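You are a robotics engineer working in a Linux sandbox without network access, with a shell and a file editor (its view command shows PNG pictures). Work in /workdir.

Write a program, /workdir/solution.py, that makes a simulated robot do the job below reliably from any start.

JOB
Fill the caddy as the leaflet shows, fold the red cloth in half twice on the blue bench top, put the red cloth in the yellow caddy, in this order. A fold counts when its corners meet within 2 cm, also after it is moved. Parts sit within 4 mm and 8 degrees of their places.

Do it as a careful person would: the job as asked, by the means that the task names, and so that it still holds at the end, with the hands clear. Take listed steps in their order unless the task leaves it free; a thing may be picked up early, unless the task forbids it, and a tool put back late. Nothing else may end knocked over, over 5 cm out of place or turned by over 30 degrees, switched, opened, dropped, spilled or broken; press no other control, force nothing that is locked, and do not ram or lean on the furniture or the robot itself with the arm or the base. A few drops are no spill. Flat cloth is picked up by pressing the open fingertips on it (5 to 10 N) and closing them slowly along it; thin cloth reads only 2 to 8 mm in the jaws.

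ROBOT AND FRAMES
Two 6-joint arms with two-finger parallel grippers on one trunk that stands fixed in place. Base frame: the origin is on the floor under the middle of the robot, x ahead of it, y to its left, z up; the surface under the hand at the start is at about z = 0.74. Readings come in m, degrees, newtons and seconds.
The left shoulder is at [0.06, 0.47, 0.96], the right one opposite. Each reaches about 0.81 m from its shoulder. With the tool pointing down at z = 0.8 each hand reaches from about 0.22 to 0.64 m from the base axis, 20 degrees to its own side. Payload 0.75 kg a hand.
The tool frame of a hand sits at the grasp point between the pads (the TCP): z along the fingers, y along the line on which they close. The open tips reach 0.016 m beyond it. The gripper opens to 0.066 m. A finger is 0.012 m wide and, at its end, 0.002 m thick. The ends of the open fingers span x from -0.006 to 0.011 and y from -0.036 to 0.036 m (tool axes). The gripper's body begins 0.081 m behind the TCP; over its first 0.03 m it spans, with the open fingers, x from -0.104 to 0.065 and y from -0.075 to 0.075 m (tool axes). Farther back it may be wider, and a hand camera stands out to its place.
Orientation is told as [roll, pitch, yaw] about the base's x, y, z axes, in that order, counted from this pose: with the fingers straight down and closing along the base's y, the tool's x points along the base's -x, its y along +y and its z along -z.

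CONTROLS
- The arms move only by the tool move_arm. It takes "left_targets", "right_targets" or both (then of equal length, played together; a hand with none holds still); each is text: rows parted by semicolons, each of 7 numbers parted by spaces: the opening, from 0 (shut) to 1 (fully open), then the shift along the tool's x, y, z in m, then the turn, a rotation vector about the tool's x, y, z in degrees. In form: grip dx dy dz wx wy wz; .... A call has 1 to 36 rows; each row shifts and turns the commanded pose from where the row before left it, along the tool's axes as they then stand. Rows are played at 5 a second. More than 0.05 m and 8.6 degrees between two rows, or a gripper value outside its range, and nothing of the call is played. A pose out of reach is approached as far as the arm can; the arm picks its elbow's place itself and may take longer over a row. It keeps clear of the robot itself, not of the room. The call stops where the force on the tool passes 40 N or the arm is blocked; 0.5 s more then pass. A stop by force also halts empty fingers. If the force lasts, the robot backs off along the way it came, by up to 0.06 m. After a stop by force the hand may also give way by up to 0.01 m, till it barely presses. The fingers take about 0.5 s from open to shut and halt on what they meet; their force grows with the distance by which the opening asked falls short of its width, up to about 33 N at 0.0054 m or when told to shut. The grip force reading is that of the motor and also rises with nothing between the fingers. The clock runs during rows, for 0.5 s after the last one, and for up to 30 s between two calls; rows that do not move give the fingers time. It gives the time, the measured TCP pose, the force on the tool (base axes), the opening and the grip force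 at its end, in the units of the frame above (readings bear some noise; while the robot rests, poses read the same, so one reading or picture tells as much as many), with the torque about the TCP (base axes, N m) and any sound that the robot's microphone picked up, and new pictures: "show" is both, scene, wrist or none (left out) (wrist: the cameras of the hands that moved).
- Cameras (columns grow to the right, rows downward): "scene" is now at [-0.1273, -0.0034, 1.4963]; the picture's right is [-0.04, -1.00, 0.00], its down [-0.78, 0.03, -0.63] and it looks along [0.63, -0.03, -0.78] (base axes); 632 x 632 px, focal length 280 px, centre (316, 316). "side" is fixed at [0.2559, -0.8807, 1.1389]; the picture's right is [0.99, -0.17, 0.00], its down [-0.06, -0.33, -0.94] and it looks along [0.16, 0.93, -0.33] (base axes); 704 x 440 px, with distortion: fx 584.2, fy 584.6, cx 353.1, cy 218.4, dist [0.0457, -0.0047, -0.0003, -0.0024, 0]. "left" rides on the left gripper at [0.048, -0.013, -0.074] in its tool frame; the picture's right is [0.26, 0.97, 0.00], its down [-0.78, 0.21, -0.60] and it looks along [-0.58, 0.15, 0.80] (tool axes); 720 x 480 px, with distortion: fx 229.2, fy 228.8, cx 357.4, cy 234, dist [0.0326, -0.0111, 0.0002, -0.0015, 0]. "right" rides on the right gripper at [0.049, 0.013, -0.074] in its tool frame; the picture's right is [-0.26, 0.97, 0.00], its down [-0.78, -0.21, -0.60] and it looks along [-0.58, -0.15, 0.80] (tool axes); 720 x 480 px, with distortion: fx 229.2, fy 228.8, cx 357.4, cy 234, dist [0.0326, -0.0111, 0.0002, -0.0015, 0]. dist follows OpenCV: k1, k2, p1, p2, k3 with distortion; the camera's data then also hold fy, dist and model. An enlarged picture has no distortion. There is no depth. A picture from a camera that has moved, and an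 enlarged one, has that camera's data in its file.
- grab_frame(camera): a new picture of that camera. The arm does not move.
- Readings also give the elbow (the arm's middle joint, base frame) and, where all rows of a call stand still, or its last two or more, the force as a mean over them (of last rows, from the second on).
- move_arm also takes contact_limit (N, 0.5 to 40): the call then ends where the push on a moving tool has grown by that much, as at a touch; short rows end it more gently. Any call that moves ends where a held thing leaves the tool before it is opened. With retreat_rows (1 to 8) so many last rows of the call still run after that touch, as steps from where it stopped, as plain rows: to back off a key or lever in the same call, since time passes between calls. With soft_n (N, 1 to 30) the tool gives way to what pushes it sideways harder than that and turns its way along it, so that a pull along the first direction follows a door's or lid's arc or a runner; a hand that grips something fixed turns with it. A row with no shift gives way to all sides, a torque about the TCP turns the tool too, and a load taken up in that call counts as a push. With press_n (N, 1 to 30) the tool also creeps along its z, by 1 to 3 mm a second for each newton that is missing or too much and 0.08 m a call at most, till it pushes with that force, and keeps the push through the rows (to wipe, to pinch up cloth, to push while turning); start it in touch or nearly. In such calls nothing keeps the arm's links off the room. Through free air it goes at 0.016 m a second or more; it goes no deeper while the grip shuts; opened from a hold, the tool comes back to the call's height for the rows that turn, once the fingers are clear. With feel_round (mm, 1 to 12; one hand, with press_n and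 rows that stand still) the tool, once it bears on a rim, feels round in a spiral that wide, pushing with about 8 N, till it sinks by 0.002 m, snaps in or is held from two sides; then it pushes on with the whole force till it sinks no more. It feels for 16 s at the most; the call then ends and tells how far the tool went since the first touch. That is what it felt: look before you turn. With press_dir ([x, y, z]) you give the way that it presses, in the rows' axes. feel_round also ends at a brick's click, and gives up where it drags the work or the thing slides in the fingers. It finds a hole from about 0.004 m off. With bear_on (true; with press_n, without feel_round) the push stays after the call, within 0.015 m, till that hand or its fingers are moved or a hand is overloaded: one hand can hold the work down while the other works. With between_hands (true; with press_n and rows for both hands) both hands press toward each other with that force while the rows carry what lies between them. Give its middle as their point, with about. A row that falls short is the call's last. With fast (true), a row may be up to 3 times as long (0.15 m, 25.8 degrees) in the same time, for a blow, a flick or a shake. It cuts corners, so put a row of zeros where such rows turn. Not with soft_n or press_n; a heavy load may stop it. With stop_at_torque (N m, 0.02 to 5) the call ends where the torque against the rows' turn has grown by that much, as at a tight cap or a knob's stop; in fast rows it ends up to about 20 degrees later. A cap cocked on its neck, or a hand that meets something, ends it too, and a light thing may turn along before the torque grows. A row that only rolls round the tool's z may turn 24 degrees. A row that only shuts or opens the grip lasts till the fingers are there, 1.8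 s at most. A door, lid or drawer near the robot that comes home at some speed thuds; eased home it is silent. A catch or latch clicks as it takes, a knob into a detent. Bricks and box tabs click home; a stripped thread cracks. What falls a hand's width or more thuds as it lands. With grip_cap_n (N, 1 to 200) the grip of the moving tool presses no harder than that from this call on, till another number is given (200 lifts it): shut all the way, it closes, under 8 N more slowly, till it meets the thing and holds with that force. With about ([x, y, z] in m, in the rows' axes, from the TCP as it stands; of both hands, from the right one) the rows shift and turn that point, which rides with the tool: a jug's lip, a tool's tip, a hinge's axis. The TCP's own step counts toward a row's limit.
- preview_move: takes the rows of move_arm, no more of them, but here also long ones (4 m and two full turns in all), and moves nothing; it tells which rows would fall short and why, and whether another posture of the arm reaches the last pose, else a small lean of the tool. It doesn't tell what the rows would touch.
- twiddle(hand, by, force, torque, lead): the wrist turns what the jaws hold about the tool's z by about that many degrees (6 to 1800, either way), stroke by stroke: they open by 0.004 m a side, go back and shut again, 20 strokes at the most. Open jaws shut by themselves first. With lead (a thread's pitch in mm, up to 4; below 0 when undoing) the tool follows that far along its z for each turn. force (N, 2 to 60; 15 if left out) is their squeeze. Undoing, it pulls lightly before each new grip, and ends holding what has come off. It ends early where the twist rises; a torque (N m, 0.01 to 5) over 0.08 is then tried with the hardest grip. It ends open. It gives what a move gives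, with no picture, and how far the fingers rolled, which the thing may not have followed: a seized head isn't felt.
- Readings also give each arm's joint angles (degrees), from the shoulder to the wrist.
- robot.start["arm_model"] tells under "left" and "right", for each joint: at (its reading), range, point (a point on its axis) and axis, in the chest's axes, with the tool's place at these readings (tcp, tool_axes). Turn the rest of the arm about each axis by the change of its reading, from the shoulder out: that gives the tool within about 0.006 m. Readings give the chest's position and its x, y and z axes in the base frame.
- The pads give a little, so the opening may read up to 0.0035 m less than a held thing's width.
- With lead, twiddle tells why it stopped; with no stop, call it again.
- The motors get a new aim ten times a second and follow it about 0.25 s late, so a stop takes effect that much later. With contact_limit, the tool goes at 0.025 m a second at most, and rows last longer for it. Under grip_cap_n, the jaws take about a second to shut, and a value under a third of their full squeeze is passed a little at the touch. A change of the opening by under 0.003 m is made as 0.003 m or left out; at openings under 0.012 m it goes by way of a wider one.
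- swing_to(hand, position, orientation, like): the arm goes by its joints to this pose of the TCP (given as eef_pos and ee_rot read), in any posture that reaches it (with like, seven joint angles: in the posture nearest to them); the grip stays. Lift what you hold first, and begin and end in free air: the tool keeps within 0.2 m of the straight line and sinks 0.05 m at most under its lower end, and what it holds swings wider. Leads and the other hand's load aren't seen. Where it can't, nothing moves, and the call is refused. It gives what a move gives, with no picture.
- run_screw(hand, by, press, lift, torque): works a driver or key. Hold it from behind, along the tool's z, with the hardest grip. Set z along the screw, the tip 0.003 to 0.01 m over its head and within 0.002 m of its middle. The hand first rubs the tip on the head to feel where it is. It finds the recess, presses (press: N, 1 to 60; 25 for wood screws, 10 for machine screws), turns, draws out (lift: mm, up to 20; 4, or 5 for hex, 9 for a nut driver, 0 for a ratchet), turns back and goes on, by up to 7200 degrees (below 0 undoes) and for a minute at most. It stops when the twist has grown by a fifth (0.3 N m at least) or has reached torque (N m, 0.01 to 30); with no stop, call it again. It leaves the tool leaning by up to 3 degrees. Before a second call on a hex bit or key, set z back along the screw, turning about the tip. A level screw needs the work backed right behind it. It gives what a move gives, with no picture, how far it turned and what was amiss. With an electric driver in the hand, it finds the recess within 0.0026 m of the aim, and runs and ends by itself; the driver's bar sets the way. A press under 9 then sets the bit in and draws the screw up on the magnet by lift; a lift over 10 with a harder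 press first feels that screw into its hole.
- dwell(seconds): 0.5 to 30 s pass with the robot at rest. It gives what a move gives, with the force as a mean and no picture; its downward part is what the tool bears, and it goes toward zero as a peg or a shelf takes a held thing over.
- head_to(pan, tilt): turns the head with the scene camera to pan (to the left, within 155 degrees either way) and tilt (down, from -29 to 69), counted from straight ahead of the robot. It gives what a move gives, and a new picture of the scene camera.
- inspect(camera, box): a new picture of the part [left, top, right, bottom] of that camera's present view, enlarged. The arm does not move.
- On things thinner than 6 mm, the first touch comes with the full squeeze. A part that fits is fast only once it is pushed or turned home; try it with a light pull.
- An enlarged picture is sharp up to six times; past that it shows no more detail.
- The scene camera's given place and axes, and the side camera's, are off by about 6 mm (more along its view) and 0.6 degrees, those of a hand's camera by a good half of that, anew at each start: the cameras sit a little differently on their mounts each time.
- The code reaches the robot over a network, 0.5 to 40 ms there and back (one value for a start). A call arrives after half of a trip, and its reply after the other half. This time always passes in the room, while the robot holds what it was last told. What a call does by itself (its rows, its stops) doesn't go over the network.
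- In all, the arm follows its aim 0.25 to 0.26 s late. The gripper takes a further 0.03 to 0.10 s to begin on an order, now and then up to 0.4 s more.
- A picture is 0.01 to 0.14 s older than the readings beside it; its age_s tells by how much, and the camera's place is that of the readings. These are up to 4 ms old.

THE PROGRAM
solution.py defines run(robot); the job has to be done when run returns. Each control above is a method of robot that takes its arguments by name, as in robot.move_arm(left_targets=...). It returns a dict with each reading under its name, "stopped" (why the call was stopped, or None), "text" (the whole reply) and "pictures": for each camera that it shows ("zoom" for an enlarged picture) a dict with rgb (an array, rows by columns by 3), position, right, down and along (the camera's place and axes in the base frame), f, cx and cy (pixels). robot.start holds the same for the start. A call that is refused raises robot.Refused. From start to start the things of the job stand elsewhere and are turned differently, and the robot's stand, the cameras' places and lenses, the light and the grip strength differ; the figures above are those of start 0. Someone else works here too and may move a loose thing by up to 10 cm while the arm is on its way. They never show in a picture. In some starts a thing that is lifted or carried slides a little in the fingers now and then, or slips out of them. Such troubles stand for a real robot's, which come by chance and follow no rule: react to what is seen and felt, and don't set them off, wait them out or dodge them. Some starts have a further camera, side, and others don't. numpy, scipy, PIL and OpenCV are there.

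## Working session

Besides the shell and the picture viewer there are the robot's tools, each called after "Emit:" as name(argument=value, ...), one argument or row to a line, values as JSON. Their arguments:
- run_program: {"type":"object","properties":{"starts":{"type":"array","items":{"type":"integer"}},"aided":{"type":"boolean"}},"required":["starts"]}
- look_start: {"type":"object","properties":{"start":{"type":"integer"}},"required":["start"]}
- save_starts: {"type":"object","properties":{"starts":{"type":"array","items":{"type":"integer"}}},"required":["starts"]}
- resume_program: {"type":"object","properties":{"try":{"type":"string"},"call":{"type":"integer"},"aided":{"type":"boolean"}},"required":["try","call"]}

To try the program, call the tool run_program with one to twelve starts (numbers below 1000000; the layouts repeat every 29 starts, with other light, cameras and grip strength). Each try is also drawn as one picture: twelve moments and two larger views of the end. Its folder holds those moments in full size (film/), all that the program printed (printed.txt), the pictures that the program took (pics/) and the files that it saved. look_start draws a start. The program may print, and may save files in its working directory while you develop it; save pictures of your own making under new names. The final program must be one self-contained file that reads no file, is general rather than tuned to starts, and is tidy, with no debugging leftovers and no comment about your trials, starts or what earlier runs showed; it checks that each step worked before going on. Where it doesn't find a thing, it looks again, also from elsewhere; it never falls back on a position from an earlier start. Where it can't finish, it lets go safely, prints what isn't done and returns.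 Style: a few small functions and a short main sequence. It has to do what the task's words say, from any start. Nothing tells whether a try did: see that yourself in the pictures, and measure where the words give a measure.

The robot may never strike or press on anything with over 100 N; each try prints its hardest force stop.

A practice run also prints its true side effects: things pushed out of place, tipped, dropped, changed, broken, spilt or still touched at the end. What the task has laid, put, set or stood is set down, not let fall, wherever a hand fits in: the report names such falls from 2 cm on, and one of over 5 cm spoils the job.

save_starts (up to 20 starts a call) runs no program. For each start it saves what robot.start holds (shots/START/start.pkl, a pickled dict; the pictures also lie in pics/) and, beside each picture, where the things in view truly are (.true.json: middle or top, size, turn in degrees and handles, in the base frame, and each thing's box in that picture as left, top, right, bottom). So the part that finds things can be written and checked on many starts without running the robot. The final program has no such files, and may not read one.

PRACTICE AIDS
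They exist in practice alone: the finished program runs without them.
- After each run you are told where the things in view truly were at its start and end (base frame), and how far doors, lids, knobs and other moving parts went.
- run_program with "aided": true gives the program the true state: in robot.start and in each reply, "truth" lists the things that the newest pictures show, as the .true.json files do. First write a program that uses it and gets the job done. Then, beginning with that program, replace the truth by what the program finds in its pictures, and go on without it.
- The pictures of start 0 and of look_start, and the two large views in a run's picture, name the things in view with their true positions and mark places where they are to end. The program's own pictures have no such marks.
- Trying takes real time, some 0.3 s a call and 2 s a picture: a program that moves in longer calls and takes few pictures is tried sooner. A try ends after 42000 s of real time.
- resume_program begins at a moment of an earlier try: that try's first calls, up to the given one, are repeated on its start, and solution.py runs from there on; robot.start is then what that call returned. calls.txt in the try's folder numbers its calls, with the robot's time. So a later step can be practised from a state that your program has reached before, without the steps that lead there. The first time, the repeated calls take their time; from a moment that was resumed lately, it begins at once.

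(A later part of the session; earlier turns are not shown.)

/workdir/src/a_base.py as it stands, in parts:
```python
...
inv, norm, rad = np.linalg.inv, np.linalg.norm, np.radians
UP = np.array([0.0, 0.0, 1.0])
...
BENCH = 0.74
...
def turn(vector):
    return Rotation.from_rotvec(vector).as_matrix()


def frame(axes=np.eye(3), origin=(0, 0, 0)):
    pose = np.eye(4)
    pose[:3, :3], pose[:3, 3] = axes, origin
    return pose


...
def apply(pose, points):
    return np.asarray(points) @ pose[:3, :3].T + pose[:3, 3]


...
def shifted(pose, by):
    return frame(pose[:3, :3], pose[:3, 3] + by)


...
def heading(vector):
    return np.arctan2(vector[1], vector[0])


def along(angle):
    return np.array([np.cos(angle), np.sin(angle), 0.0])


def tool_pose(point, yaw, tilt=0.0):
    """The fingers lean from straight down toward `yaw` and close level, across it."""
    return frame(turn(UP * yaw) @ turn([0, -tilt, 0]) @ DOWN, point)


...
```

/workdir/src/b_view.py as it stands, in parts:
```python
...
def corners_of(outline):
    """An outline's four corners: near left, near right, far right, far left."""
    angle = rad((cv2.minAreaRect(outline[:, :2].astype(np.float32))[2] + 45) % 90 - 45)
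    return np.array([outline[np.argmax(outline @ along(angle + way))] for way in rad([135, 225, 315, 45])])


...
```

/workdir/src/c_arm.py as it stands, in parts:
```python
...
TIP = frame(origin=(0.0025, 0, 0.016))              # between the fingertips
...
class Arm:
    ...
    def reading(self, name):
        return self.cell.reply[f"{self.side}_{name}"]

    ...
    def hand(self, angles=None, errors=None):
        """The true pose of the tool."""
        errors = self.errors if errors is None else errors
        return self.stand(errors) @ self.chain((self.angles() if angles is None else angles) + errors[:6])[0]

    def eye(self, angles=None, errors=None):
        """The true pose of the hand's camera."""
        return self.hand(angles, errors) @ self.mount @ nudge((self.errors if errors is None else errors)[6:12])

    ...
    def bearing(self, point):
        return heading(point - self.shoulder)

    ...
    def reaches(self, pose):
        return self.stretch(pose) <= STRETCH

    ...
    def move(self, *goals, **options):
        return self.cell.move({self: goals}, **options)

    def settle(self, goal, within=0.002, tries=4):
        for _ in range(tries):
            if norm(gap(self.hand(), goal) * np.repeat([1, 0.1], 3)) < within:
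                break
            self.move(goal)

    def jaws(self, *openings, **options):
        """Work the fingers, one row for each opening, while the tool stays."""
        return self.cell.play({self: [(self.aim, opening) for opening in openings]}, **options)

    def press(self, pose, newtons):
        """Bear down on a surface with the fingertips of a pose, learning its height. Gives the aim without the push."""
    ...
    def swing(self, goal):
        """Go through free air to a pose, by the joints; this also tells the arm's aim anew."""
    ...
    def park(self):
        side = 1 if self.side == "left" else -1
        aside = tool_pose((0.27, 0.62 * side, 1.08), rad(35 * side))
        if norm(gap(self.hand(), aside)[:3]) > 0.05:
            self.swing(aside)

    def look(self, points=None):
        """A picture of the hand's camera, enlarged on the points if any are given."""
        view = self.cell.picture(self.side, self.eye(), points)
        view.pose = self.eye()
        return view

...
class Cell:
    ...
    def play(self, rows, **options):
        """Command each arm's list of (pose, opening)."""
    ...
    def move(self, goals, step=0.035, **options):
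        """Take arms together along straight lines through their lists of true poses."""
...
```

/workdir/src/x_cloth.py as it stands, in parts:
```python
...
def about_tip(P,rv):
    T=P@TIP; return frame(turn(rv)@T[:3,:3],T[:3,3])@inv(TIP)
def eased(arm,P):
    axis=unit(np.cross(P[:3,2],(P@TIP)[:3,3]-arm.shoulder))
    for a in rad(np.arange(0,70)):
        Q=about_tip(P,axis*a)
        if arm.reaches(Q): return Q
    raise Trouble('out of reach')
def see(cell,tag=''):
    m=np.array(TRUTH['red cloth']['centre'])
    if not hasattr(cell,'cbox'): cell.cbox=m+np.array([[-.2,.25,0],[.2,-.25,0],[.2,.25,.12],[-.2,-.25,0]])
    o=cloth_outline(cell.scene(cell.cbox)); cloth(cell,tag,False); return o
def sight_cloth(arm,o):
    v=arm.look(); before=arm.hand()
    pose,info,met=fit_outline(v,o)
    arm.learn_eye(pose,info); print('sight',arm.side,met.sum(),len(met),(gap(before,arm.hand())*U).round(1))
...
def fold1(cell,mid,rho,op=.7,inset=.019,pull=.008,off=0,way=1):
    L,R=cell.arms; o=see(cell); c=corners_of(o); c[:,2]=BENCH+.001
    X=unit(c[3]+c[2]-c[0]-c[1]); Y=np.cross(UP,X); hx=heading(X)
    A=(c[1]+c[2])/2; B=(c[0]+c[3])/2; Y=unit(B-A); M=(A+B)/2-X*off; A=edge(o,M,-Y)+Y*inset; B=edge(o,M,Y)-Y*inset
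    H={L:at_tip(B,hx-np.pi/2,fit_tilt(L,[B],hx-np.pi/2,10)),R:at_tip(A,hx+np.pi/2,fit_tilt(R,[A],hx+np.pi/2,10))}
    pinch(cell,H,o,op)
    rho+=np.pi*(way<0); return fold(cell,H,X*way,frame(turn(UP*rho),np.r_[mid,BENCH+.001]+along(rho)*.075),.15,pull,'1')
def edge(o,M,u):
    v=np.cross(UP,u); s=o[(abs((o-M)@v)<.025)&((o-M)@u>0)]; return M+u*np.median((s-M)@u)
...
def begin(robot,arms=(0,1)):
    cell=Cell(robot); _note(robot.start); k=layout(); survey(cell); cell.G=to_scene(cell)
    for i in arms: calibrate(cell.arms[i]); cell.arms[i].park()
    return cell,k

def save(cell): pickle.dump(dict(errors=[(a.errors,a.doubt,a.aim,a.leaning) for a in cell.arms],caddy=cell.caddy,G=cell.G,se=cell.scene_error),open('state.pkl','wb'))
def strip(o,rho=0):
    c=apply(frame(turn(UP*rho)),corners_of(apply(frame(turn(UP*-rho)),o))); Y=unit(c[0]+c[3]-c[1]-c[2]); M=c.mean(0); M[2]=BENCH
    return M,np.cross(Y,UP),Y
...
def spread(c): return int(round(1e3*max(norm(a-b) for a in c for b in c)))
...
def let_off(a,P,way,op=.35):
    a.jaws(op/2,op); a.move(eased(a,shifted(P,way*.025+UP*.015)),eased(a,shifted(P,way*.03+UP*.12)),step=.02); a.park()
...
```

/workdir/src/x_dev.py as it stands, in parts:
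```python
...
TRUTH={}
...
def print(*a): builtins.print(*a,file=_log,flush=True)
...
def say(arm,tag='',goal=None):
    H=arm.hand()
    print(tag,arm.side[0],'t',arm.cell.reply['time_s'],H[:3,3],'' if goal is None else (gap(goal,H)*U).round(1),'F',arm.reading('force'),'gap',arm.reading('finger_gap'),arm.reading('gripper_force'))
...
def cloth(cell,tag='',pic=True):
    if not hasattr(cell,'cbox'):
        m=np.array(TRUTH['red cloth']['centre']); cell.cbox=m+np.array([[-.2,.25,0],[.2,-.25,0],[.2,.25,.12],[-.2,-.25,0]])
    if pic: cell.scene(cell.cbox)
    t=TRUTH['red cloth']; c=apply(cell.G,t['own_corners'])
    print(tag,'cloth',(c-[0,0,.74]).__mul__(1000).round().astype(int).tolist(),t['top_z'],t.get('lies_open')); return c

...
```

```bash
cd /workdir; cat src/b_view.py src/d_fill.py
```

```text
# ---------------------------------------------------------------- pictures

class View:
    """A picture with its camera's pose and lens."""

    def __init__(self, picture):
        axes = np.c_[picture["right"], picture["down"], picture["along"]]
        self.rgb = cv2.GaussianBlur(picture["rgb"].astype(np.float32), (0, 0), 0.8)
        self.told = frame(Rotation.from_matrix(axes).as_matrix(), picture["position"])
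        self.pose = self.told
        self.focal = np.array([picture["f"], picture.get("fy", picture["f"])])
        self.centre = np.array([picture["cx"], picture["cy"]]) - 0.5
        self.dist = np.array(picture.get("dist", np.zeros(5)), float)

    def pixel(self, points, pose=None):
        """Where points of the base frame show; those behind the camera fall outside."""
        local = apply(inv(self.pose if pose is None else pose), points)
        x, y = (np.clip(local[..., i] / np.maximum(local[..., 2], 1e-4), -2.2, 2.2) for i in (0, 1))
        k1, k2, p1, p2, k3 = self.dist
        r = np.minimum(x * x + y * y, 4)
        return self.centre + self.focal * np.stack(
            [x * k + 2 * p1 * x * y + p2 * (r + 2 * x * x), y * k + p1 * (r + 2 * y * y) + 2 * p2 * x * y], -1)

    def on_plane(self, pixels, height):
        """The points at a given height that show at pixels of an undistorted picture."""
        flat = (pixels - self.centre) / self.focal
        rays = np.insert(flat, 2, 1, axis=-1) @ self.pose[:3, :3].T
        return self.pose[:3, 3] + rays * (height - self.pose[2, 3]) / rays[..., 2:]

    def outline(self, mask, height):
        """The outline of the mask's largest patch, taken to lie at a given height."""
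        mask = cv2.morphologyEx(mask.astype(np.uint8), cv2.MORPH_CLOSE, np.ones((3, 3)))
        patches = cv2.findContours(mask, cv2.RETR_EXTERNAL, cv2.CHAIN_APPROX_NONE)[0]
        if not patches:
            raise Trouble("nothing of that colour is in view")
        return self.on_plane(max(patches, key=cv2.contourArea)[:, 0], height)

    def box(self, points):
        """The part of the picture that holds the points."""
        pixels, size = self.pixel(points), np.array(self.rgb.shape[1::-1])
        low, high = np.clip(pixels.min(0), 0, size), np.clip(pixels.max(0), 0, size)
        half = size / 2 * np.clip(((high - low) / size).max(), 1 / 6, 1)
        middle = np.clip((low + high) / 2, half, size - half)
        return [int(round(v)) for v in np.r_[middle - half, middle + half]]


def sample(image, pixels):
    pixels = pixels.astype(np.float32)
    return cv2.remap(image, pixels[..., 0], pixels[..., 1], cv2.INTER_LINEAR, borderValue=(np.nan,) * 4)


def yellowness(rgb):
    """From 0.2 to 0.6 on the caddy, about 0 on wood and white, below 0 on the bench."""
    red, green, blue = np.moveaxis(rgb, -1, 0)
    return (green - blue - np.abs(red - green)) / (rgb.max(-1) + 10)


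def middles(ends):
    """Middle and outward normal of short edges given by the pixels of their two ends."""
    return ends.mean(0), unit((ends[1] - ends[0])[..., ::-1] * [-1, 1])


def fit_edges(project, strength, spread, reaches):
    """Fit a model's edges to a picture.

    project(x) gives the edges' ends in pixels, strength(pixels) the step across them along
    rows of pixels; spread is the prior's deviation of x. Gives x, its information matrix and
    which edges were met.
    """
    x, prior = np.zeros(len(spread)), np.diag(1 / np.square(spread))
    for reach in reaches:
        middle, normal = middles(project(x))
        steps = np.arange(-reach - 2, reach + 2.1, 0.5)
        step = np.nan_to_num(strength(middle[:, None] + steps[:, None] * normal[:, None]))
        peaks = (step[:, 1:-1] > 1) & (step[:, 1:-1] >= np.maximum(step[:, :-2], step[:, 2:]))
        steps, seen = steps[2:-2], peaks.any(1)
        best = np.argmax(peaks * (step * np.exp(-0.5 * (steps / reach) ** 2))[:, 1:-1], 1) + 1
        before, peak, after = (step[np.arange(len(step)), best + i] for i in (-1, 0, 1))
        fine = 0.25 * np.clip((before - after) / np.minimum(before - 2 * peak + after, -1e-6), -2, 2)
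        found = middle + (steps[best] + fine)[:, None] * normal
        for scale in reach / np.array([3, 3, 5, 5]):
            miss, slope = slopes(lambda y: ((project(y).mean(0) - found) * normal).sum(1), x)
            weight = seen / (2 * scale * (1 + (miss / scale) ** 2)) ** 2
            information = slope.T @ (slope * weight[:, None])
            x = x - np.linalg.solve(information + prior, slope.T @ (weight * miss) + prior @ x)
    return x, information, seen & (np.abs(miss) < reaches[-1] / 3)


# ---------------------------------------------------------------- the caddy

def caddy_edges(eye):
    """Short edges on the caddy's outline and round its holes, seen from a point; all in the caddy's frame.

    The yellow lies to their left. Also tells which of them are rims of plain holes.
    """
    corners = [(-0.13, -0.124), (0.07, -0.124), (0.13, -0.124), (0.13, 0.124), (0.07, 0.124), (-0.13, 0.124)]
    edges = []
    for a, b in itertools.pairwise(np.insert(corners + corners[:1], 2, 0, axis=1)):
        height = 0 if np.cross(eye - a, b - a)[2] > 0 else RIM if min(a[0], b[0]) > 0 else WALL
        shares = np.arange(0.0035, norm(b - a), 0.007)
        edges += [(a + unit(b - a) * share + UP * height, unit(b - a), False) for share in shares]
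    for (x, y, radius), angle in itertools.product(HOLES.values(), rad(np.arange(0, 360, 12))):
        plain = radius < 0.015
        edges.append(([x, y, RIM] + along(angle) * (radius if plain else 0.0227), along(angle - np.pi / 2), plain))
    points, ways, plain = map(np.array, zip(*edges))
    return points + 0.0005 * np.array([-1, 1])[:, None, None] * ways, plain


def best_overlap(view, poses):
    """Of many similar poses of the caddy, the one whose edges lie best on the picture's."""
    edges, plain = caddy_edges(apply(inv(poses[len(poses) // 2]), view.pose[:3, 3]))
    score = cv2.GaussianBlur(np.clip(yellowness(view.rgb), 0, 0.2), (0, 0), 2)
    middle, normal = middles(view.pixel(apply_each(poses, edges[:, ~plain])))
    return poses[np.argmax(np.nansum(sample(score, middle - 3 * normal) - sample(score, middle + 3 * normal), 1))]


def fit_caddy(view, caddy, spread=(0.01, 0.04), reaches=(24, 14, 8, 5, 3, 3)):
    """The camera pose from which the caddy looks as it does, its information, and the edges met."""
    edges, plain = caddy_edges(apply(inv(caddy), view.pose[:3, 3]))
    edges = apply(caddy, edges)

    def strength(pixels):
        rows = sample(view.rgb, pixels)
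        wide = np.pad(rows, ((0, 0), (8, 3), (0, 0)), "edge")
        yellow, red = yellowness(wide), wide[..., 0] + 1
        inner = np.minimum(yellow[:, :-15], yellow[:, 5:-10])
        fall = np.where(plain[:, None], 1 - red[:, 15:] / red[:, 5:-10], inner - yellow[:, 15:])
        return norm(rows[:, :-4] - rows[:, 4:], axis=2) / 12 * np.clip(fall / 0.08 - 1, 0, 1) * (inner > 0.06)

    x, information, met = max((fit_edges(lambda x: view.pixel(edges, view.pose @ nudge(x)), strength, np.repeat(spread, 3),
                                         reaches[first:]) for first in range(len(reaches) - 2)), key=lambda fit: fit[2].sum())
    return view.pose @ nudge(x), information, met


def find_caddy(view):
    """Search a scene picture for the caddy: its pose, and how many of its edges were met."""
    outline = view.outline(yellowness(view.rgb) > 0.17, BENCH + 0.015)
    (x, y), _, angle = cv2.minAreaRect(outline[:, :2].astype(np.float32))
    shifts, fits = np.arange(-0.021, 0.022, 0.003), []
    for quarter in (0, 90, 180, 270):
        caddy = best_overlap(view, np.array([
            frame(turn(UP * rad(angle + quarter + off)), (x + dx, y + dy, BENCH))
            for off in (-3, -1.5, 0, 1.5, 3) for dx in shifts for dy in shifts]))
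        pose, _, met = fit_caddy(view, caddy, (0.02, 0.03), (8, 5, 3, 3))
        fits.append((view.pose @ inv(pose) @ caddy, met.sum()))
    return max(fits, key=lambda fit: fit[1])


def levelled(pose):
    """The same pose, flat on the bench."""
    return frame(turn(UP * heading(pose[:, 0])), (pose[0, 3], pose[1, 3], BENCH))


# ---------------------------------------------------------------- the cloth

def redness(rgb):
    """About 0.6 on the cloth; below 0.2 on the bench, the caddy and wood."""
    red, green, blue = np.moveaxis(rgb, -1, 0)
    return (red - green - np.abs(green - blue)) / (red + 20)


def cloth_outline(view, height=BENCH + 0.002):
    return view.outline(redness(view.rgb) > 0.2, height)


def corners_of(outline):
    """An outline's four corners: near left, near right, far right, far left."""
    angle = rad((cv2.minAreaRect(outline[:, :2].astype(np.float32))[2] + 45) % 90 - 45)
    return np.array([outline[np.argmax(outline @ along(angle + way))] for way in rad([135, 225, 315, 45])])


def fit_outline(view, outline, spread=(0.008, 0.015), reaches=(24, 12, 6, 4)):
    """The camera pose from which the cloth's outline looks as it does, its information, and the edges met."""
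    red, edges = redness(view.rgb), np.stack([outline[:-12:8], outline[12::8]])

    def strength(pixels):
        rows = sample(red, pixels)
        return (rows[:, :-4] - rows[:, 4:]) / 0.1 * (sample(view.rgb.max(2), pixels)[:, 4:] > 70)

    x, information, met = fit_edges(lambda x: view.pixel(edges, view.pose @ nudge(x)),
                                    strength, np.repeat(spread, 3), reaches)
    return view.pose @ nudge(x), information, met


# ---------------------------------------------------------------- filling the caddy

CARRY = 0.135                       # how far a part is lifted to pass over the others


def corners_round(part, pose, margin):
    reach = part.radius + margin
    return apply(pose, list(itertools.product((-reach, reach), (-reach, reach), (-0.01, part.height + 0.005))))


def seat(caddy, part):
    """A part's pose in its hole; its x is the way that the label faces."""
    return caddy @ frame(turn(UP * -np.pi / 2), (*HOLES[part.name][:2], FLOOR))


def grasp(part, foot, yaw, tilt):
    return tool_pose(foot + UP * part.grip, yaw, tilt)


def work_area(cell):
    y = cell.caddy[1, 3]
    return np.array(list(itertools.product((0.2, 0.7), (y - 0.36, y + 0.5), (BENCH, BENCH + 0.12))))


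def overview(cell):
    """A scene picture of the work area; if the caddy has been moved, it is found anew."""
    for arm in cell.arms:
        arm.park()
    view, corners = cell.scene(work_area(cell)), caddy_corners(cell.caddy)
    eye, _, met = fit_caddy(view, cell.caddy, (0.003, 0.005))
    keep('over',view,cell.right,PARTS[0],T=dict(TRUTH),G=getattr(cell,'G',None)) #DEV
    print('over',met.sum(),np.abs(view.pixel(corners, eye) - view.pixel(corners)).max().round(1)) #DEV
    if met.sum() < 80 or np.abs(view.pixel(corners, eye) - view.pixel(corners)).max() > 3:
        survey(cell)
        view = cell.scene(work_area(cell))
    return view


def seated(cell, part):
    """Whether a part's cap shows where it belongs."""
    goal = seat(cell.caddy, part)
    view = cell.scene(corners_round(part, goal, 0.03))
    cover = coverage(view, colours(view) == part.cap, goal[None],
                     np.linspace(part.cap_foot + 0.003, part.height, 5), np.linspace(-0.6, 0.6, 5) * part.cap_radius)
    print('seated',part.name,cover,err(cell,part,goal)) #DEV
    return cover[0] > 0.3


def lookouts(cell, view):
    """Pictures to search in, each with its camera: the scene's, then the hands' from above."""
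    yield view, cell.scene
    for arm, y in ((cell.right, cell.caddy[1, 3]), (cell.left, cell.caddy[1, 3] + 0.35)):
        point = np.array([0.3, np.clip(y, arm.shoulder[1] - 0.4, arm.shoulder[1] + 0.4), 1.1])
        arm.swing(tool_pose(point, 0, rad(15)))
        yield arm.look(work_area(cell)), arm.look
        arm.park()


def locate(cell, view, part):
    """A part's pose, and whether the way that its label faces is known."""
    for view, camera in lookouts(cell, view):
        for score, pose in find_part(view, part):
            close = camera(corners_round(part, pose, 0.03))
            standing = pose[2, 2] > 0.5
            pose, share = fit_part(close, part, pose, (0.012, 0.012, 0.003, 0.003, 0.003) if standing else
                                   (0.008, 0.008, 0.012, 0.1, 0.1))
            keep('cand',close,cell.right,part,fit=pose,G=getattr(cell,'G',None)) #DEV
            print('cand',part.name,round(score,2),round(share,2),standing,pose[:3,3]) #DEV
            if share > 0.47 and not standing:
                raise Trouble(f"the {part.name} is lying")
            if share > 0.47:
                way = label_heading(close, part, pose[:3, 3]) if part.label else 0
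                hidden = heading(pose[:3, 3] - close.pose[:3, 3])
                return frame(turn(UP * (hidden if way is None else way)), pose[:3, 3]), way is not None
    raise Trouble(f"the {part.name} isn't in view")


def awkwardness(arm, part, foot, yaw, tilt):
    """How awkward it is to hold a standing part in this way; inf if the arm can't."""
    pose = grasp(part, foot, yaw, tilt)
    swerve, stretch = np.arccos(np.cos(yaw - arm.bearing(foot))), arm.stretch(shifted(pose, UP * 0.04))
    if swerve > rad(160) - 2 * tilt * (tilt > rad(20)) or stretch > STRETCH:
        return np.inf
    to_eye = unit(((pose @ arm.mount)[:3, 3] - foot)[:2])
    ways = [(seat(arm.cell.caddy, other)[:3, 3] - foot)[:2] for other in PARTS[:PARTS.index(part)]]
    hidden = any(norm(way) < 0.055 and unit(way) @ to_eye > 0.7 for way in ways)
    return tilt + swerve * (0.05 + tilt) + 10 * max(0, stretch - 0.555) + hidden * (0.1 if part.label else 1)


def plan(arm, part, pose, goal, tilts, slack):
    """The least awkward way to take a part and set it down within `slack` of the goal's turn:
    (awkwardness, tilt, yaw to take, yaw to set down)."""
    yaws, spin = rad(np.arange(0, 360, 10)), heading(goal[:, 0]) - heading(pose[:, 0])
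    amiss = np.where(np.cos(yaws[:, None] - yaws) < np.cos(slack) - 1e-6, np.inf, 0)
    ways = []
    for tilt in rad(tilts):
        taking, setting = (np.array([awkwardness(arm, part, at[:3, 3], yaw + more, tilt) for yaw in yaws])
                           for at, more in ((pose, 0), (goal, spin)))
        costs = taking[:, None] + setting + amiss
        i, j = np.unravel_index(costs.argmin(), costs.shape)
        ways.append((costs[i, j], tilt, yaws[i], yaws[j] + spin))
    return min(ways)


def free_spots(cell, view):
    """Points of the bench and of the caddy's bay with nothing near them."""
    tones = colours(view)
    bench = np.array(list(itertools.product(np.arange(0.28, 0.56, 0.02), np.arange(-0.7, 0.3, 0.02), [BENCH])))
    bay = apply(cell.caddy, list(itertools.product((-0.09, -0.06, -0.03), (-0.08, -0.04, 0, 0.04, 0.08), [FLOOR])))
    round_them = [along(angle) * reach for angle in rad(np.arange(0, 360, 20)) for reach in (0.01, 0.022, 0.034)]
    return np.concatenate([spots[sample(np.float32(tones == colour), view.pixel(spots[:, None] + round_them)).min(1) > 0.5]
                           for spots, colour in ((bench, "bench"), (bay, "yellow"))])


def choose_move(cell, spots, part, pose, known):
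    """Arm, goal and way: into the hole if that can be done, else to a better place on the bench."""
    goal, foot = seat(cell.caddy, part), pose[:3, 3]
    for arm in (cell.right, cell.left) * known:
        way = plan(arm, part, pose, goal, range(0, 31, 5), 0 if part.label else np.pi)
        if way[0] < np.inf and (arm is cell.right or arm.stretch(grasp(part, goal[:3, 3], way[3], way[1])) < 0.56):
            return arm, goal, way
    top = UP * (part.grip + 0.04)
    arm = min(cell.arms, key=lambda arm: arm.least_tilt(foot + top) + (arm is cell.left) * 0.1)
    leans = np.array([(max(arm.least_tilt(at + top) for at in (foot, spot)), cell.right.least_tilt(spot + top)) for spot in spots])
    costs = leans.sum(1) + np.abs(norm(spots - cell.right.shoulder, axis=1) - 0.47) + 0.2 * norm(spots - foot, axis=1)
    for i in np.argsort(costs)[:np.isfinite(costs).sum()]:
        goal = frame(turn(UP * heading(cell.lenses["scene"].told[:3, 3] - spots[i])), spots[i])
        way = plan(arm, part, pose, goal, np.degrees(leans[i, 0]) + np.arange(0, 7, 2), np.pi if known else 1)
        if way[0] < np.inf:
            return arm, goal, way
    raise Trouble(f"no arm can move the {part.name}")


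def take(arm, part, pose, yaw, tilt):
    """Grip a standing part by its cap and lift it."""
    hover = grasp(part, pose[:3, 3], yaw, tilt) @ frame(origin=(0, 0, -0.055))
    arm.swing(arm.raised(hover, 0.06))
    arm.grip = 2 * part.cap_radius / 0.066 + 0.33
    arm.move(hover)
    view = arm.look(corners_round(part, pose, 0.025))
    seen, share = fit_part(view, part, pose, (0.015, 0.015, 0.009, 0.02, 0.02))
    keep('take',view,arm,part,fit=seen,guess=pose) #DEV
    print('take',part.name,arm.side,round(share,2),(gap(pose,seen)*U).round(1)) #DEV
    if share < 0.45:
        raise Trouble(f"the {part.name} is no longer there")
    goal = grasp(part, seen[:3, 3] + (seen[:3, 2] - UP) * part.grip, yaw, tilt)
    arm.move(goal @ frame(origin=(0, 0, -0.012)), step=0.02)
    arm.settle(goal, 0.0025, 3)
    arm.jaws(0, 0, grip_cap_n=25)
    say(arm,'shut',goal) #DEV
    if not 2 * part.cap_radius - 0.005 < arm.reading("finger_gap") < 2 * part.radius + 0.004:
        raise Trouble(f"the fingers missed the {part.name}")
    hand = arm.hand()
    arm.held = inv(hand) @ frame(pose[:3, :3], seen[:3, 3])
    arm.move(shifted(hand, UP * 0.034), arm.raised(hand, CARRY), step=0.015)


def sight_held(arm, part, sightings, points=()):
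    """Measure how the part lies in the fingers, in a picture that also holds the points.
    Reflections and edges behind it can mislead, so the sighting nearest to the others counts."""
    hand = arm.hand()
    view = arm.look([*corners_round(part, hand @ arm.held, 0.02), *points])
    pose, share = fit_part(view, part, hand @ arm.held, (0.004, 0.004, 0.004, 0.03, 0.03))
    slid, more = fit_part(view, part, hand @ arm.held, (0.008, 0.008, 0.015, 0.25, 0.25))
    print('held',round(share,2),round(more,2),(twist(inv(hand@arm.held)@pose)*U).round(1),(twist(inv(hand@arm.held)@slid)*U).round(1),'foot',(apply(inv(hand),pose[:3,3])*1e3).round(1)) #DEV
    keep('held',view,arm,part,fit=pose,guess=hand@arm.held) #DEV
    if max(share, more) < 0.45:
        raise Trouble(f"the {part.name} isn't seen in the fingers")
    if more > share + 0.12:
        sightings.clear()
        pose = slid
    sightings.insert(0, inv(hand) @ pose)
    arm.held = min(sightings, key=lambda held: sum(norm((held - other)[:3, 3]) for other in sightings))
    return view


def sight_hole(arm, part, sightings):
    """Look at the held part over the caddy. Gives its seat, as the arm would go to it."""
    caddy = arm.cell.caddy
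    view = sight_held(arm, part, sightings, corners_round(part, seat(caddy, part), 0.04)[::2] + UP * RIM)
    eye, _, met = fit_caddy(view, caddy)
    print('hole',met.sum(),(gap(view.pose,eye)*U).round(1)) #DEV
    if met.sum() < 40:
        raise Trouble(f"the hole for the {part.name} isn't in sight")
    return seat(view.pose @ inv(eye) @ caddy, part)


def upright(arm, goal, yaw):
    """The tool's pose, at about that yaw, that stands the held part on the goal."""
    pose = goal @ inv(arm.held)
    return goal @ frame(turn(UP * (yaw + np.pi / 2 - heading(pose[:, 1])))) @ inv(arm.held)


def lower(arm, goal, mouth):
    """Lower the held part's foot to the goal, or till it meets something; it is brought dead on line
    at the height of the hole's mouth. Gives the height that is left."""
    lagging, foot = 0, (arm.hand() @ arm.held)[:3, 3]
    for _ in range(40):
        miss, height = goal[:3, 3] - foot, foot[2] - goal[2, 3]
        if height < 0.001 or lagging > 0.0045:
            break
        inside = height < mouth - 0.005
        off_line = 0 < height - mouth < 0.005 and norm(miss[:2]) > 0.0006 and lagging < 0.002
        drop = min(height, 0.005) if inside else 0 if off_line else 0.002
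        due = foot + arm.creep(arm.held[:3, 3], np.r_[miss[:2] * (0 if inside else 0.8), -drop])
        foot = (arm.hand() @ arm.held)[:3, 3]
        lagging = max(0, 0.9 * lagging + foot[2] - due[2])
        print('  low',((foot-goal[:3,3])*1e3).round(1),drop,round(lagging*1e3,1),arm.reading('force')) #DEV
    return foot[2] - goal[2, 3]


def let_go(arm):
    """Open a little and withdraw."""
    arm.jaws(*(np.linspace(0.003, 0.011, 3) + min(arm.reading("finger_gap"), 0.055)) / 0.066)
    arm.held, hand = None, arm.hand()
    arm.move(arm.raised(hand, 0.035), arm.raised(hand, 0.09), step=0.015)


def insert(arm, part, yaw):
    """Put the held part into its hole."""
    goal, mouth = seat(arm.cell.caddy, part), RIM - FLOOR
    arm.carry(arm.raised(upright(arm, goal, yaw), CARRY))
    for attempt in range(4):
        sightings = [arm.held]
        for height in (0.055, 0.035 - 0.004 * attempt, 0.012):
            arm.move(arm.raised(upright(arm, goal, yaw), mouth + height), step=0.015)
            goal = sight_hole(arm, part, sightings)
        left = lower(arm, goal, mouth)
        print('left',part.name,round(left*1e3,1)) #DEV
        if left < 0.012:
            return let_go(arm)
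        arm.move(arm.raised(arm.hand(), 0.03), step=0.01)
    raise Trouble(f"the {part.name} doesn't go into its hole")


def stand(arm, part, goal, yaw):
    """Stand the held part on the bench."""
    arm.carry(arm.raised(upright(arm, goal, yaw), CARRY))
    sightings = [arm.held]
    for height in (0.05, 0.025):
        arm.move(arm.raised(upright(arm, goal, yaw), height), step=0.015)
        with contextlib.suppress(Trouble):
            sight_held(arm, part, sightings)
    arm.move(shifted(upright(arm, goal, yaw), UP * 0.014), step=0.015)
    lower(arm, shifted(goal, UP * -0.02), -1)
    let_go(arm)


def recover(arm, part, spots):
    """After a mishap: stand what the hand still holds on a free spot, and withdraw."""
    hand = arm.hand()
    if arm.held is None or arm.reading("finger_gap") < 0.008:
        return let_go(arm)
    arm.move(arm.raised(hand, 0.034), arm.raised(hand, 0.08), step=0.015)
    for spot in sorted(spots, key=lambda spot: norm(spot - hand[:3, 3])):
        if arm.reaches(shifted(upright(arm, frame(origin=spot), arm.bearing(spot)), UP * 0.04)):
            return stand(arm, part, frame(origin=spot), arm.bearing(spot))
    raise Trouble(f"there is no place to put the {part.name} down")


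def stow(cell, part):
    """Bring a part into its hole, by way of the bench where it has to be turned or handed over."""
    view = overview(cell)
    for _ in range(7):
        spots, (pose, known) = free_spots(cell, view), locate(cell, view, part)
        print('loc',part.name,pose[:3,3],known,err(cell,part,pose)) #DEV
        arm, goal, (_, tilt, yaw, end_yaw) = choose_move(cell, spots, part, pose, known)
        print('plan',arm.side,goal[:3,3],np.degrees([tilt,yaw,end_yaw]).round()) #DEV
        direct = np.allclose(goal, seat(cell.caddy, part))
        try:
            take(arm, part, pose, yaw, tilt)
            insert(arm, part, end_yaw) if direct else stand(arm, part, goal, end_yaw)
        except Trouble as trouble:
            print(f"{trouble}; trying again")
            recover(arm, part, spots)
        view = overview(cell)
        if direct and seated(cell, part):
            return
    raise Trouble(f"the {part.name} isn't in its hole")


def fill(cell):
    for part in PARTS:
        stow(cell, part)
```

```bash
cd /workdir; cat m2.py lg.sh mk.sh; python3 m2.py 026 240 zoom:-4 left:-3 zoom:-1; ls runs/026_start28; cat runs/026_start28/log.txt | cut -c1-220
```

```text
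import sys,glob,cv2,numpy as np
# m2.py run size spec...  one column per start; spec like zoom:-1 left:-3
run,sz=sys.argv[1],int(sys.argv[2]); cols=[]
for d in sorted(glob.glob(f'runs/{run}*'),key=lambda d:int(d.split('start')[-1])):
    col=[]
    for sp in sys.argv[3:]:
        pat,i=sp.split(':'); fs=sorted(glob.glob(f'{d}/pics/*{pat}.png'))
        try: f=fs[int(i)]; im=cv2.imread(f)
        except IndexError: f='x/none.png'; im=np.zeros((10,10,3),np.uint8)
        im=cv2.resize(im,(sz,sz if pat=='zoom' else sz*2//3),interpolation=cv2.INTER_AREA); t=d.split('start')[-1]+':'+f.split('/')[-1][:3]
        cv2.putText(im,t,(3,14),0,0.45,(0,0,0),3); cv2.putText(im,t,(3,14),0,0.45,(0,255,255),1); col.append(im)
    cols.append(np.vstack(col))
n=max(1,2000//sz); n=-(-len(cols)//-(-len(cols)//n)); cols+=[cols[0]*0]*(-len(cols)%n)
cv2.imwrite('v/a.png',np.vstack([np.hstack(cols[i:i+n]) for i in range(0,len(cols),n)]))
#!/bin/bash
# lg.sh run pattern
for d in /workdir/runs/$1*; do echo "== $(basename $d)"; grep -E "$2" $d/log.txt | sed 's/array//g' | cut -c1-${3:-170}; done
#!/bin/bash
cd /workdir; cat src/a_base.py src/b_view.py src/b_item.py src/c_arm.py $(for f in "$@"; do echo src/$f.py; done) > solution.py; python3 -m py_compile solution.py; date
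calls.txt
film
film.png
log.txt
pics
printed.txt
solution.py
state.pkl
calib left 161
calib left 212
calib left 256
calib left 273
calib right 295
calib right 319
calib right 267
calib right 296
 cloth [[248, 324, 1], [282, -57, 2], [580, -39, 1], [546, 341, 1]] 0.743 1.0
sight left 120 170 [-1.1 -4.1 -1.9 -0.1  0.1 -0.1]
sight right 125 170 [-7.6  0.3  0.8 -0.2  0.1  0.1]
press r t 40.8 [ 0.426 -0.034  0.757] [-0.6  0.5 -0.1  0.2 -0.1  0.7] F [8.3, 9.8, 15.5] gap 0.0461 0.2
press l t 45.5 [0.396 0.305 0.757] [-0.6 -1.9  0.2  0.  -0.1 -0.5] F [-0.4, -0.5, 14.2] gap 0.0462 0.2
shut l t 53.6 [0.395 0.305 0.757] [-1.7 -1.8 -0.1  0.   0.1 -0.5] F [2.9, -1.5, 19.0] gap 0.0026 22.4
shut r t 53.6 [ 0.425 -0.034  0.757] [-1.1  0.  -0.2  0.1 -0.3  0.6] F [-3.4, -2.6, 12.2] gap 0.0075 3.7
1up cloth [[497, 344, 41], [493, -37, 46], [499, -46, 45], [513, 328, 40]] 0.932 0.09
[0.0026, 0.0026]
1done cloth [[458, 343, 1], [441, -39, 1], [441, -49, 2], [462, 330, 3]] 0.759 0.53
sight left 57 137 [ 2.  -0.7  0.  -0.1 -0.2  0.1]
press l t 79.7 [0.39  0.32  0.757] [-0.5 -0.5 -0.8  0.3 -0.1 -0.9] F [7.0, -2.9, 18.3] gap 0.0389 0.1
torque [0.32, 0.27, -0.07]
shut l t 81.9 [0.385 0.308 0.757]  F [-4.2, 7.0, 20.8] gap 0.0032 14.6
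mid cloth [[360, 183, 175], [443, -26, 1], [443, -36, 2], [376, 195, 162]] 0.939 0.29
down cloth [[357, 106, 117], [443, -26, 1], [443, -36, 2], [371, 121, 103]] 0.886 0.26
2done cloth [[446, -51, 6], [449, -41, 1], [448, -51, 3], [459, -55, 4]] 0.778 0.28
SPREAD2 17
```

View /workdir/start0/pics/000_scene.png

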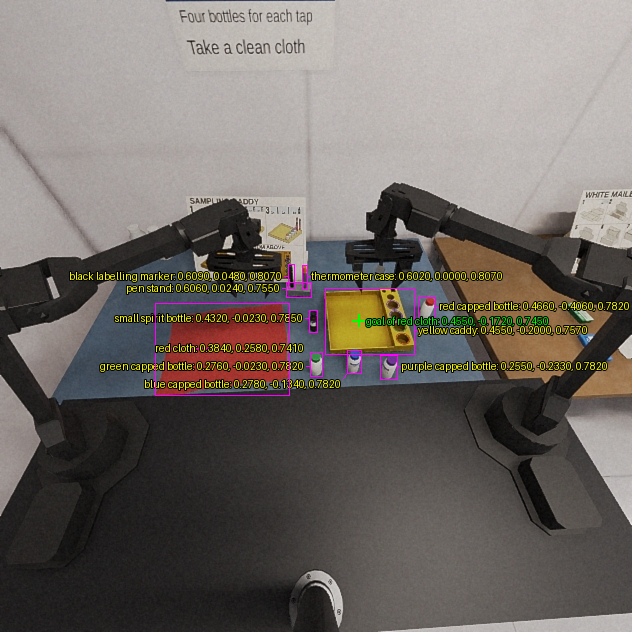

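View /workdir/v/a.png

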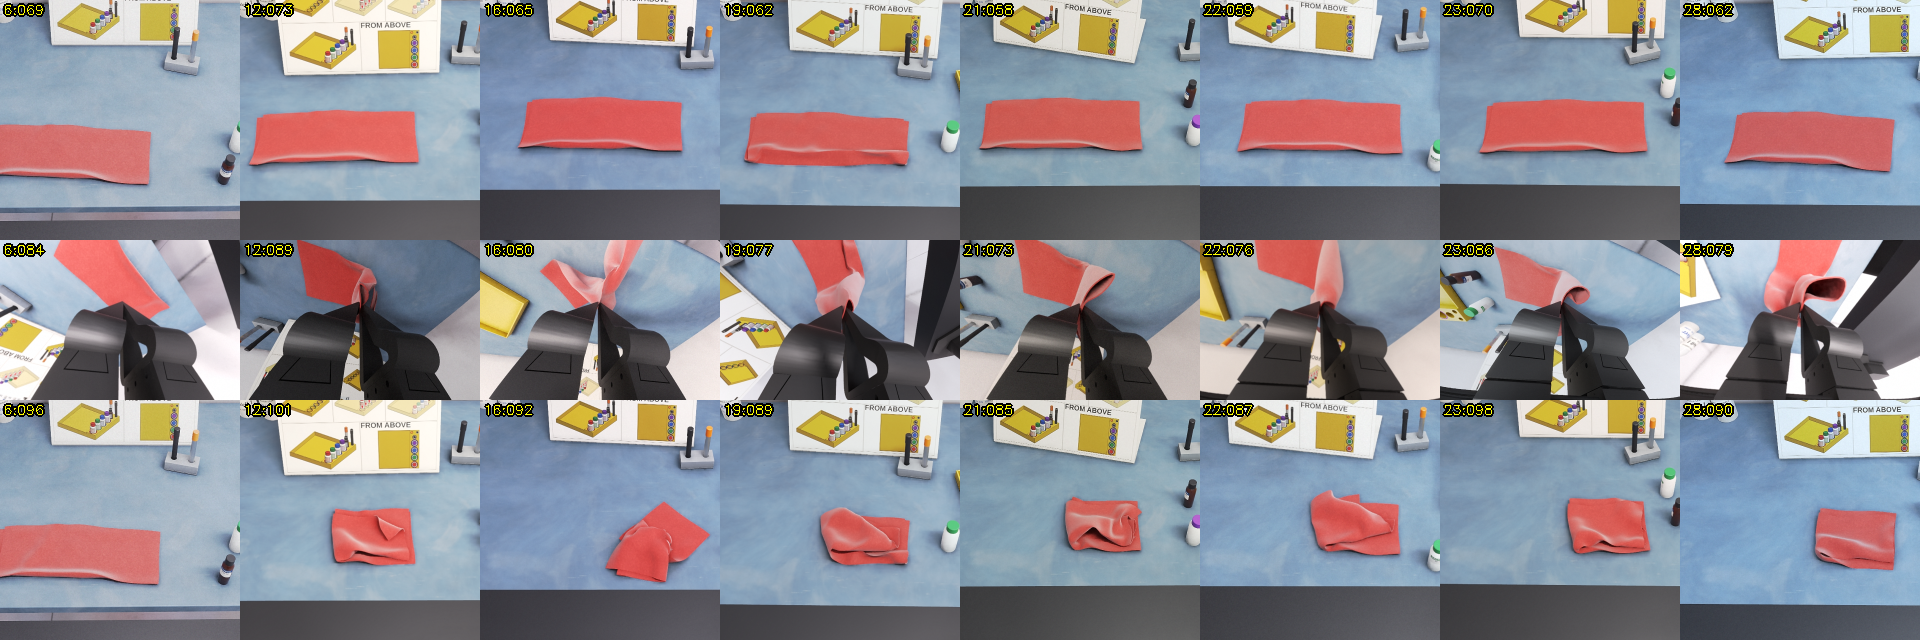

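```bash
cd /workdir; cat > src/y_cloth.py <<'EOF'
def tip_pose(point, yaw, tilt=0.0, roll=0.0):
    return frame(turn(along(yaw) * roll) @ tool_pose(point, yaw, tilt)[:3, :3], point) @ inv(TIP)
def tip(arm): return (arm.hand() @ TIP)[:3, 3]
def own(cell): return apply(cell.G, TRUTH['red cloth']['own_corners'])
def rel(cell,tag):
    c=own(cell); print(tag,'rel',((c-c[0])*1e3).round().astype(int).tolist(),'SPREAD',spread(c))
def scoop3(arm, o, E, out, op=.6, roll=6, n=8, clear=.007, least=0, gain=.8, more=6, yaw=None):
    """returns the point under the inner fingertip"""
    cell=arm.cell; half=op*.033; roll=rad(roll)
    g=E+out*(clear-half); g[2]=BENCH+(half+.002)*np.sin(roll)
    yaw=heading(np.cross(out,UP)); yaw+=np.pi*(np.cos(yaw-arm.bearing(g))<0); sign=np.sign(np.cross(UP,out)@along(yaw))
    tilt=next(t for t in rad(np.arange(least,45,2)) if arm.reaches(tip_pose(g,yaw,t,sign*roll)))
    P=tip_pose(g+UP*.008*np.sin(tilt),yaw,tilt,sign*roll)
    arm.swing(eased(arm,shifted(P,UP*.14))); arm.jaws(1)
    if o is not None: sight_cloth(arm,o)
    arm.jaws(op)
    light=arm.press(P,n); say(arm,'press',P); arm.look()
    start=tip(arm); aim=arm.aim; extra=0; log=[]
    for i in range(1,7):
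        extra+=half/6+(gain*((tip(arm)-start)@out+half*(i-1)/6) if i>1 else .004)
        goal=shifted(about_tip(aim,np.cross(UP,out)*rad(more)*i/6),-out*extra)
        for _ in range(2):
            try: cell.play({arm:[(goal,op*(1-i/6))]}); break
            except Trouble: arm.stopped=False
        H=arm.hand(); log.append([round(float(x),1) for x in (((tip(arm)-start)@out+half-arm.reading('finger_gap')/2)*1e3,np.degrees(np.arcsin(-H[:3,2]@out)),(tip(arm)[2]-BENCH)*1e3)])
    with contextlib.suppress(Trouble): arm.jaws(0,0)
    print('drift',log,round(extra*1e3)); say(arm,'shut'); arm.look(); arm.stopped=False
    cell.play({arm:[(shifted(about_tip(light,np.cross(UP,out)*rad(more)),-out*half),0)]})
    return start-out*half,yaw,tilt
def end_corners(o):
    M,X,Y=strip(o); c=corners_of(o); c[:,2]=BENCH; return c,X,Y
def fold5(cell,o,inL=.022,inR=.022,top=.16,rollL=-50,rollR=35,endL=-30,tail=.008,kL={},kR={}):
    L,R=cell.arms; c,X,Y=end_corners(o); hx=heading(X)
    A=c[2]-X*inL+Y*.03; A=edge(o,A,-Y); B=c[1]+X*inR+Y*.03; B=edge(o,B,-Y); A[2]=B[2]=BENCH
    a,_,tL=scoop3(L,o,A,-Y,**kL); gL=(a-A)@Y; a[2]=BENCH; c0=own(cell)
    L.move(tip_pose(a+UP*.02,hx,tL),tip_pose(a+UP*.05+Y*.01,hx,tL/2,rad(rollL/2)),tip_pose(a+UP*.06+Y*.03,hx,0,rad(rollL)),step=.02)
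    cloth(cell,'liftL'); L.look(); print('gap',L.reading('finger_gap'),'corner-tip',((own(cell)[[1,2]]-tip(L))*1e3).round())
    b,_,tR=scoop3(R,None,B,-Y,least=10,**kR); gR=(b-B)@Y; b[2]=BENCH; print('g',gL,gR)
    def both(pa,pb,rl=rollL,rr=rollR): return (eased(L,tip_pose(pa,hx,0,rad(rl))),eased(R,tip_pose(pb,hx,tR,rad(rr))))
    def go(*ps): cell.move({L:[p[0] for p in ps],R:[p[1] for p in ps]},step=.02)
    go(both(a+UP*.06+Y*.03,b+UP*.025,rr=0),both(a+UP*.07+Y*.01,b+UP*.07),both(a+UP*top-Y*.03,b+UP*top-Y*.03))
    say(L,'top');say(R,'top'); o2=see(cell,'top'); L.look(); R.look()
    t=own(cell); low=t[[0,3]].mean(0); print('seen',((corners_of(o2)[3]-low)*1e3).round())
    ga=low-X*((c0[[1,2]].mean(0)-a)@X)-Y*(-(c0[[1,2]].mean(0)-a)@Y+tail); ga[2]=BENCH; gb=ga+(b-a)-2*Y*((b-a)@Y)
    path=[both(ga-Y*d+UP*h,gb-Y*d+UP*(h if h>.03 else .025)) for d,h in ((top+.01,top),(.11,.10),(.06,.06))]
    path.append(both(ga-Y*.015+UP*.05,gb+UP*.025))
    go(*path); say(L,'down',path[-1][0]);say(R,'down',path[-1][1]); cloth(cell,'down'); L.look(); R.look()
    R.jaws(.2,.4); R.move(eased(R,shifted(path[-1][1],Y*.01+UP*.03-X*.02)),eased(R,shifted(path[-1][1],-Y*.03+UP*.12-X*.03)),step=.02); R.park()
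    P=tip_pose(ga+UP*.01,hx,0,rad(endL)); L.move(P,step=.01); L.settle(P,.002,3); say(L,'laid',P); L.look(); cloth(cell,'laid')
    let_off(L,P,Y); o=see(cell,'2done'); rel(cell,'2'); return o
EOF
cat > src/e18.py <<'EOF'
@guarded
def run(robot):
    cell,k=begin(robot); L,R=cell.arms; X,Y=np.eye(3)[:2]
    o=fold1(cell,(.40,.15),0,way=-1,off=.002); save(cell)
    o=fold5(cell,o)
EOF
./mk.sh x_dev x_cloth y_cloth e18
```

```text
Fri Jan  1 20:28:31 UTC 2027
```

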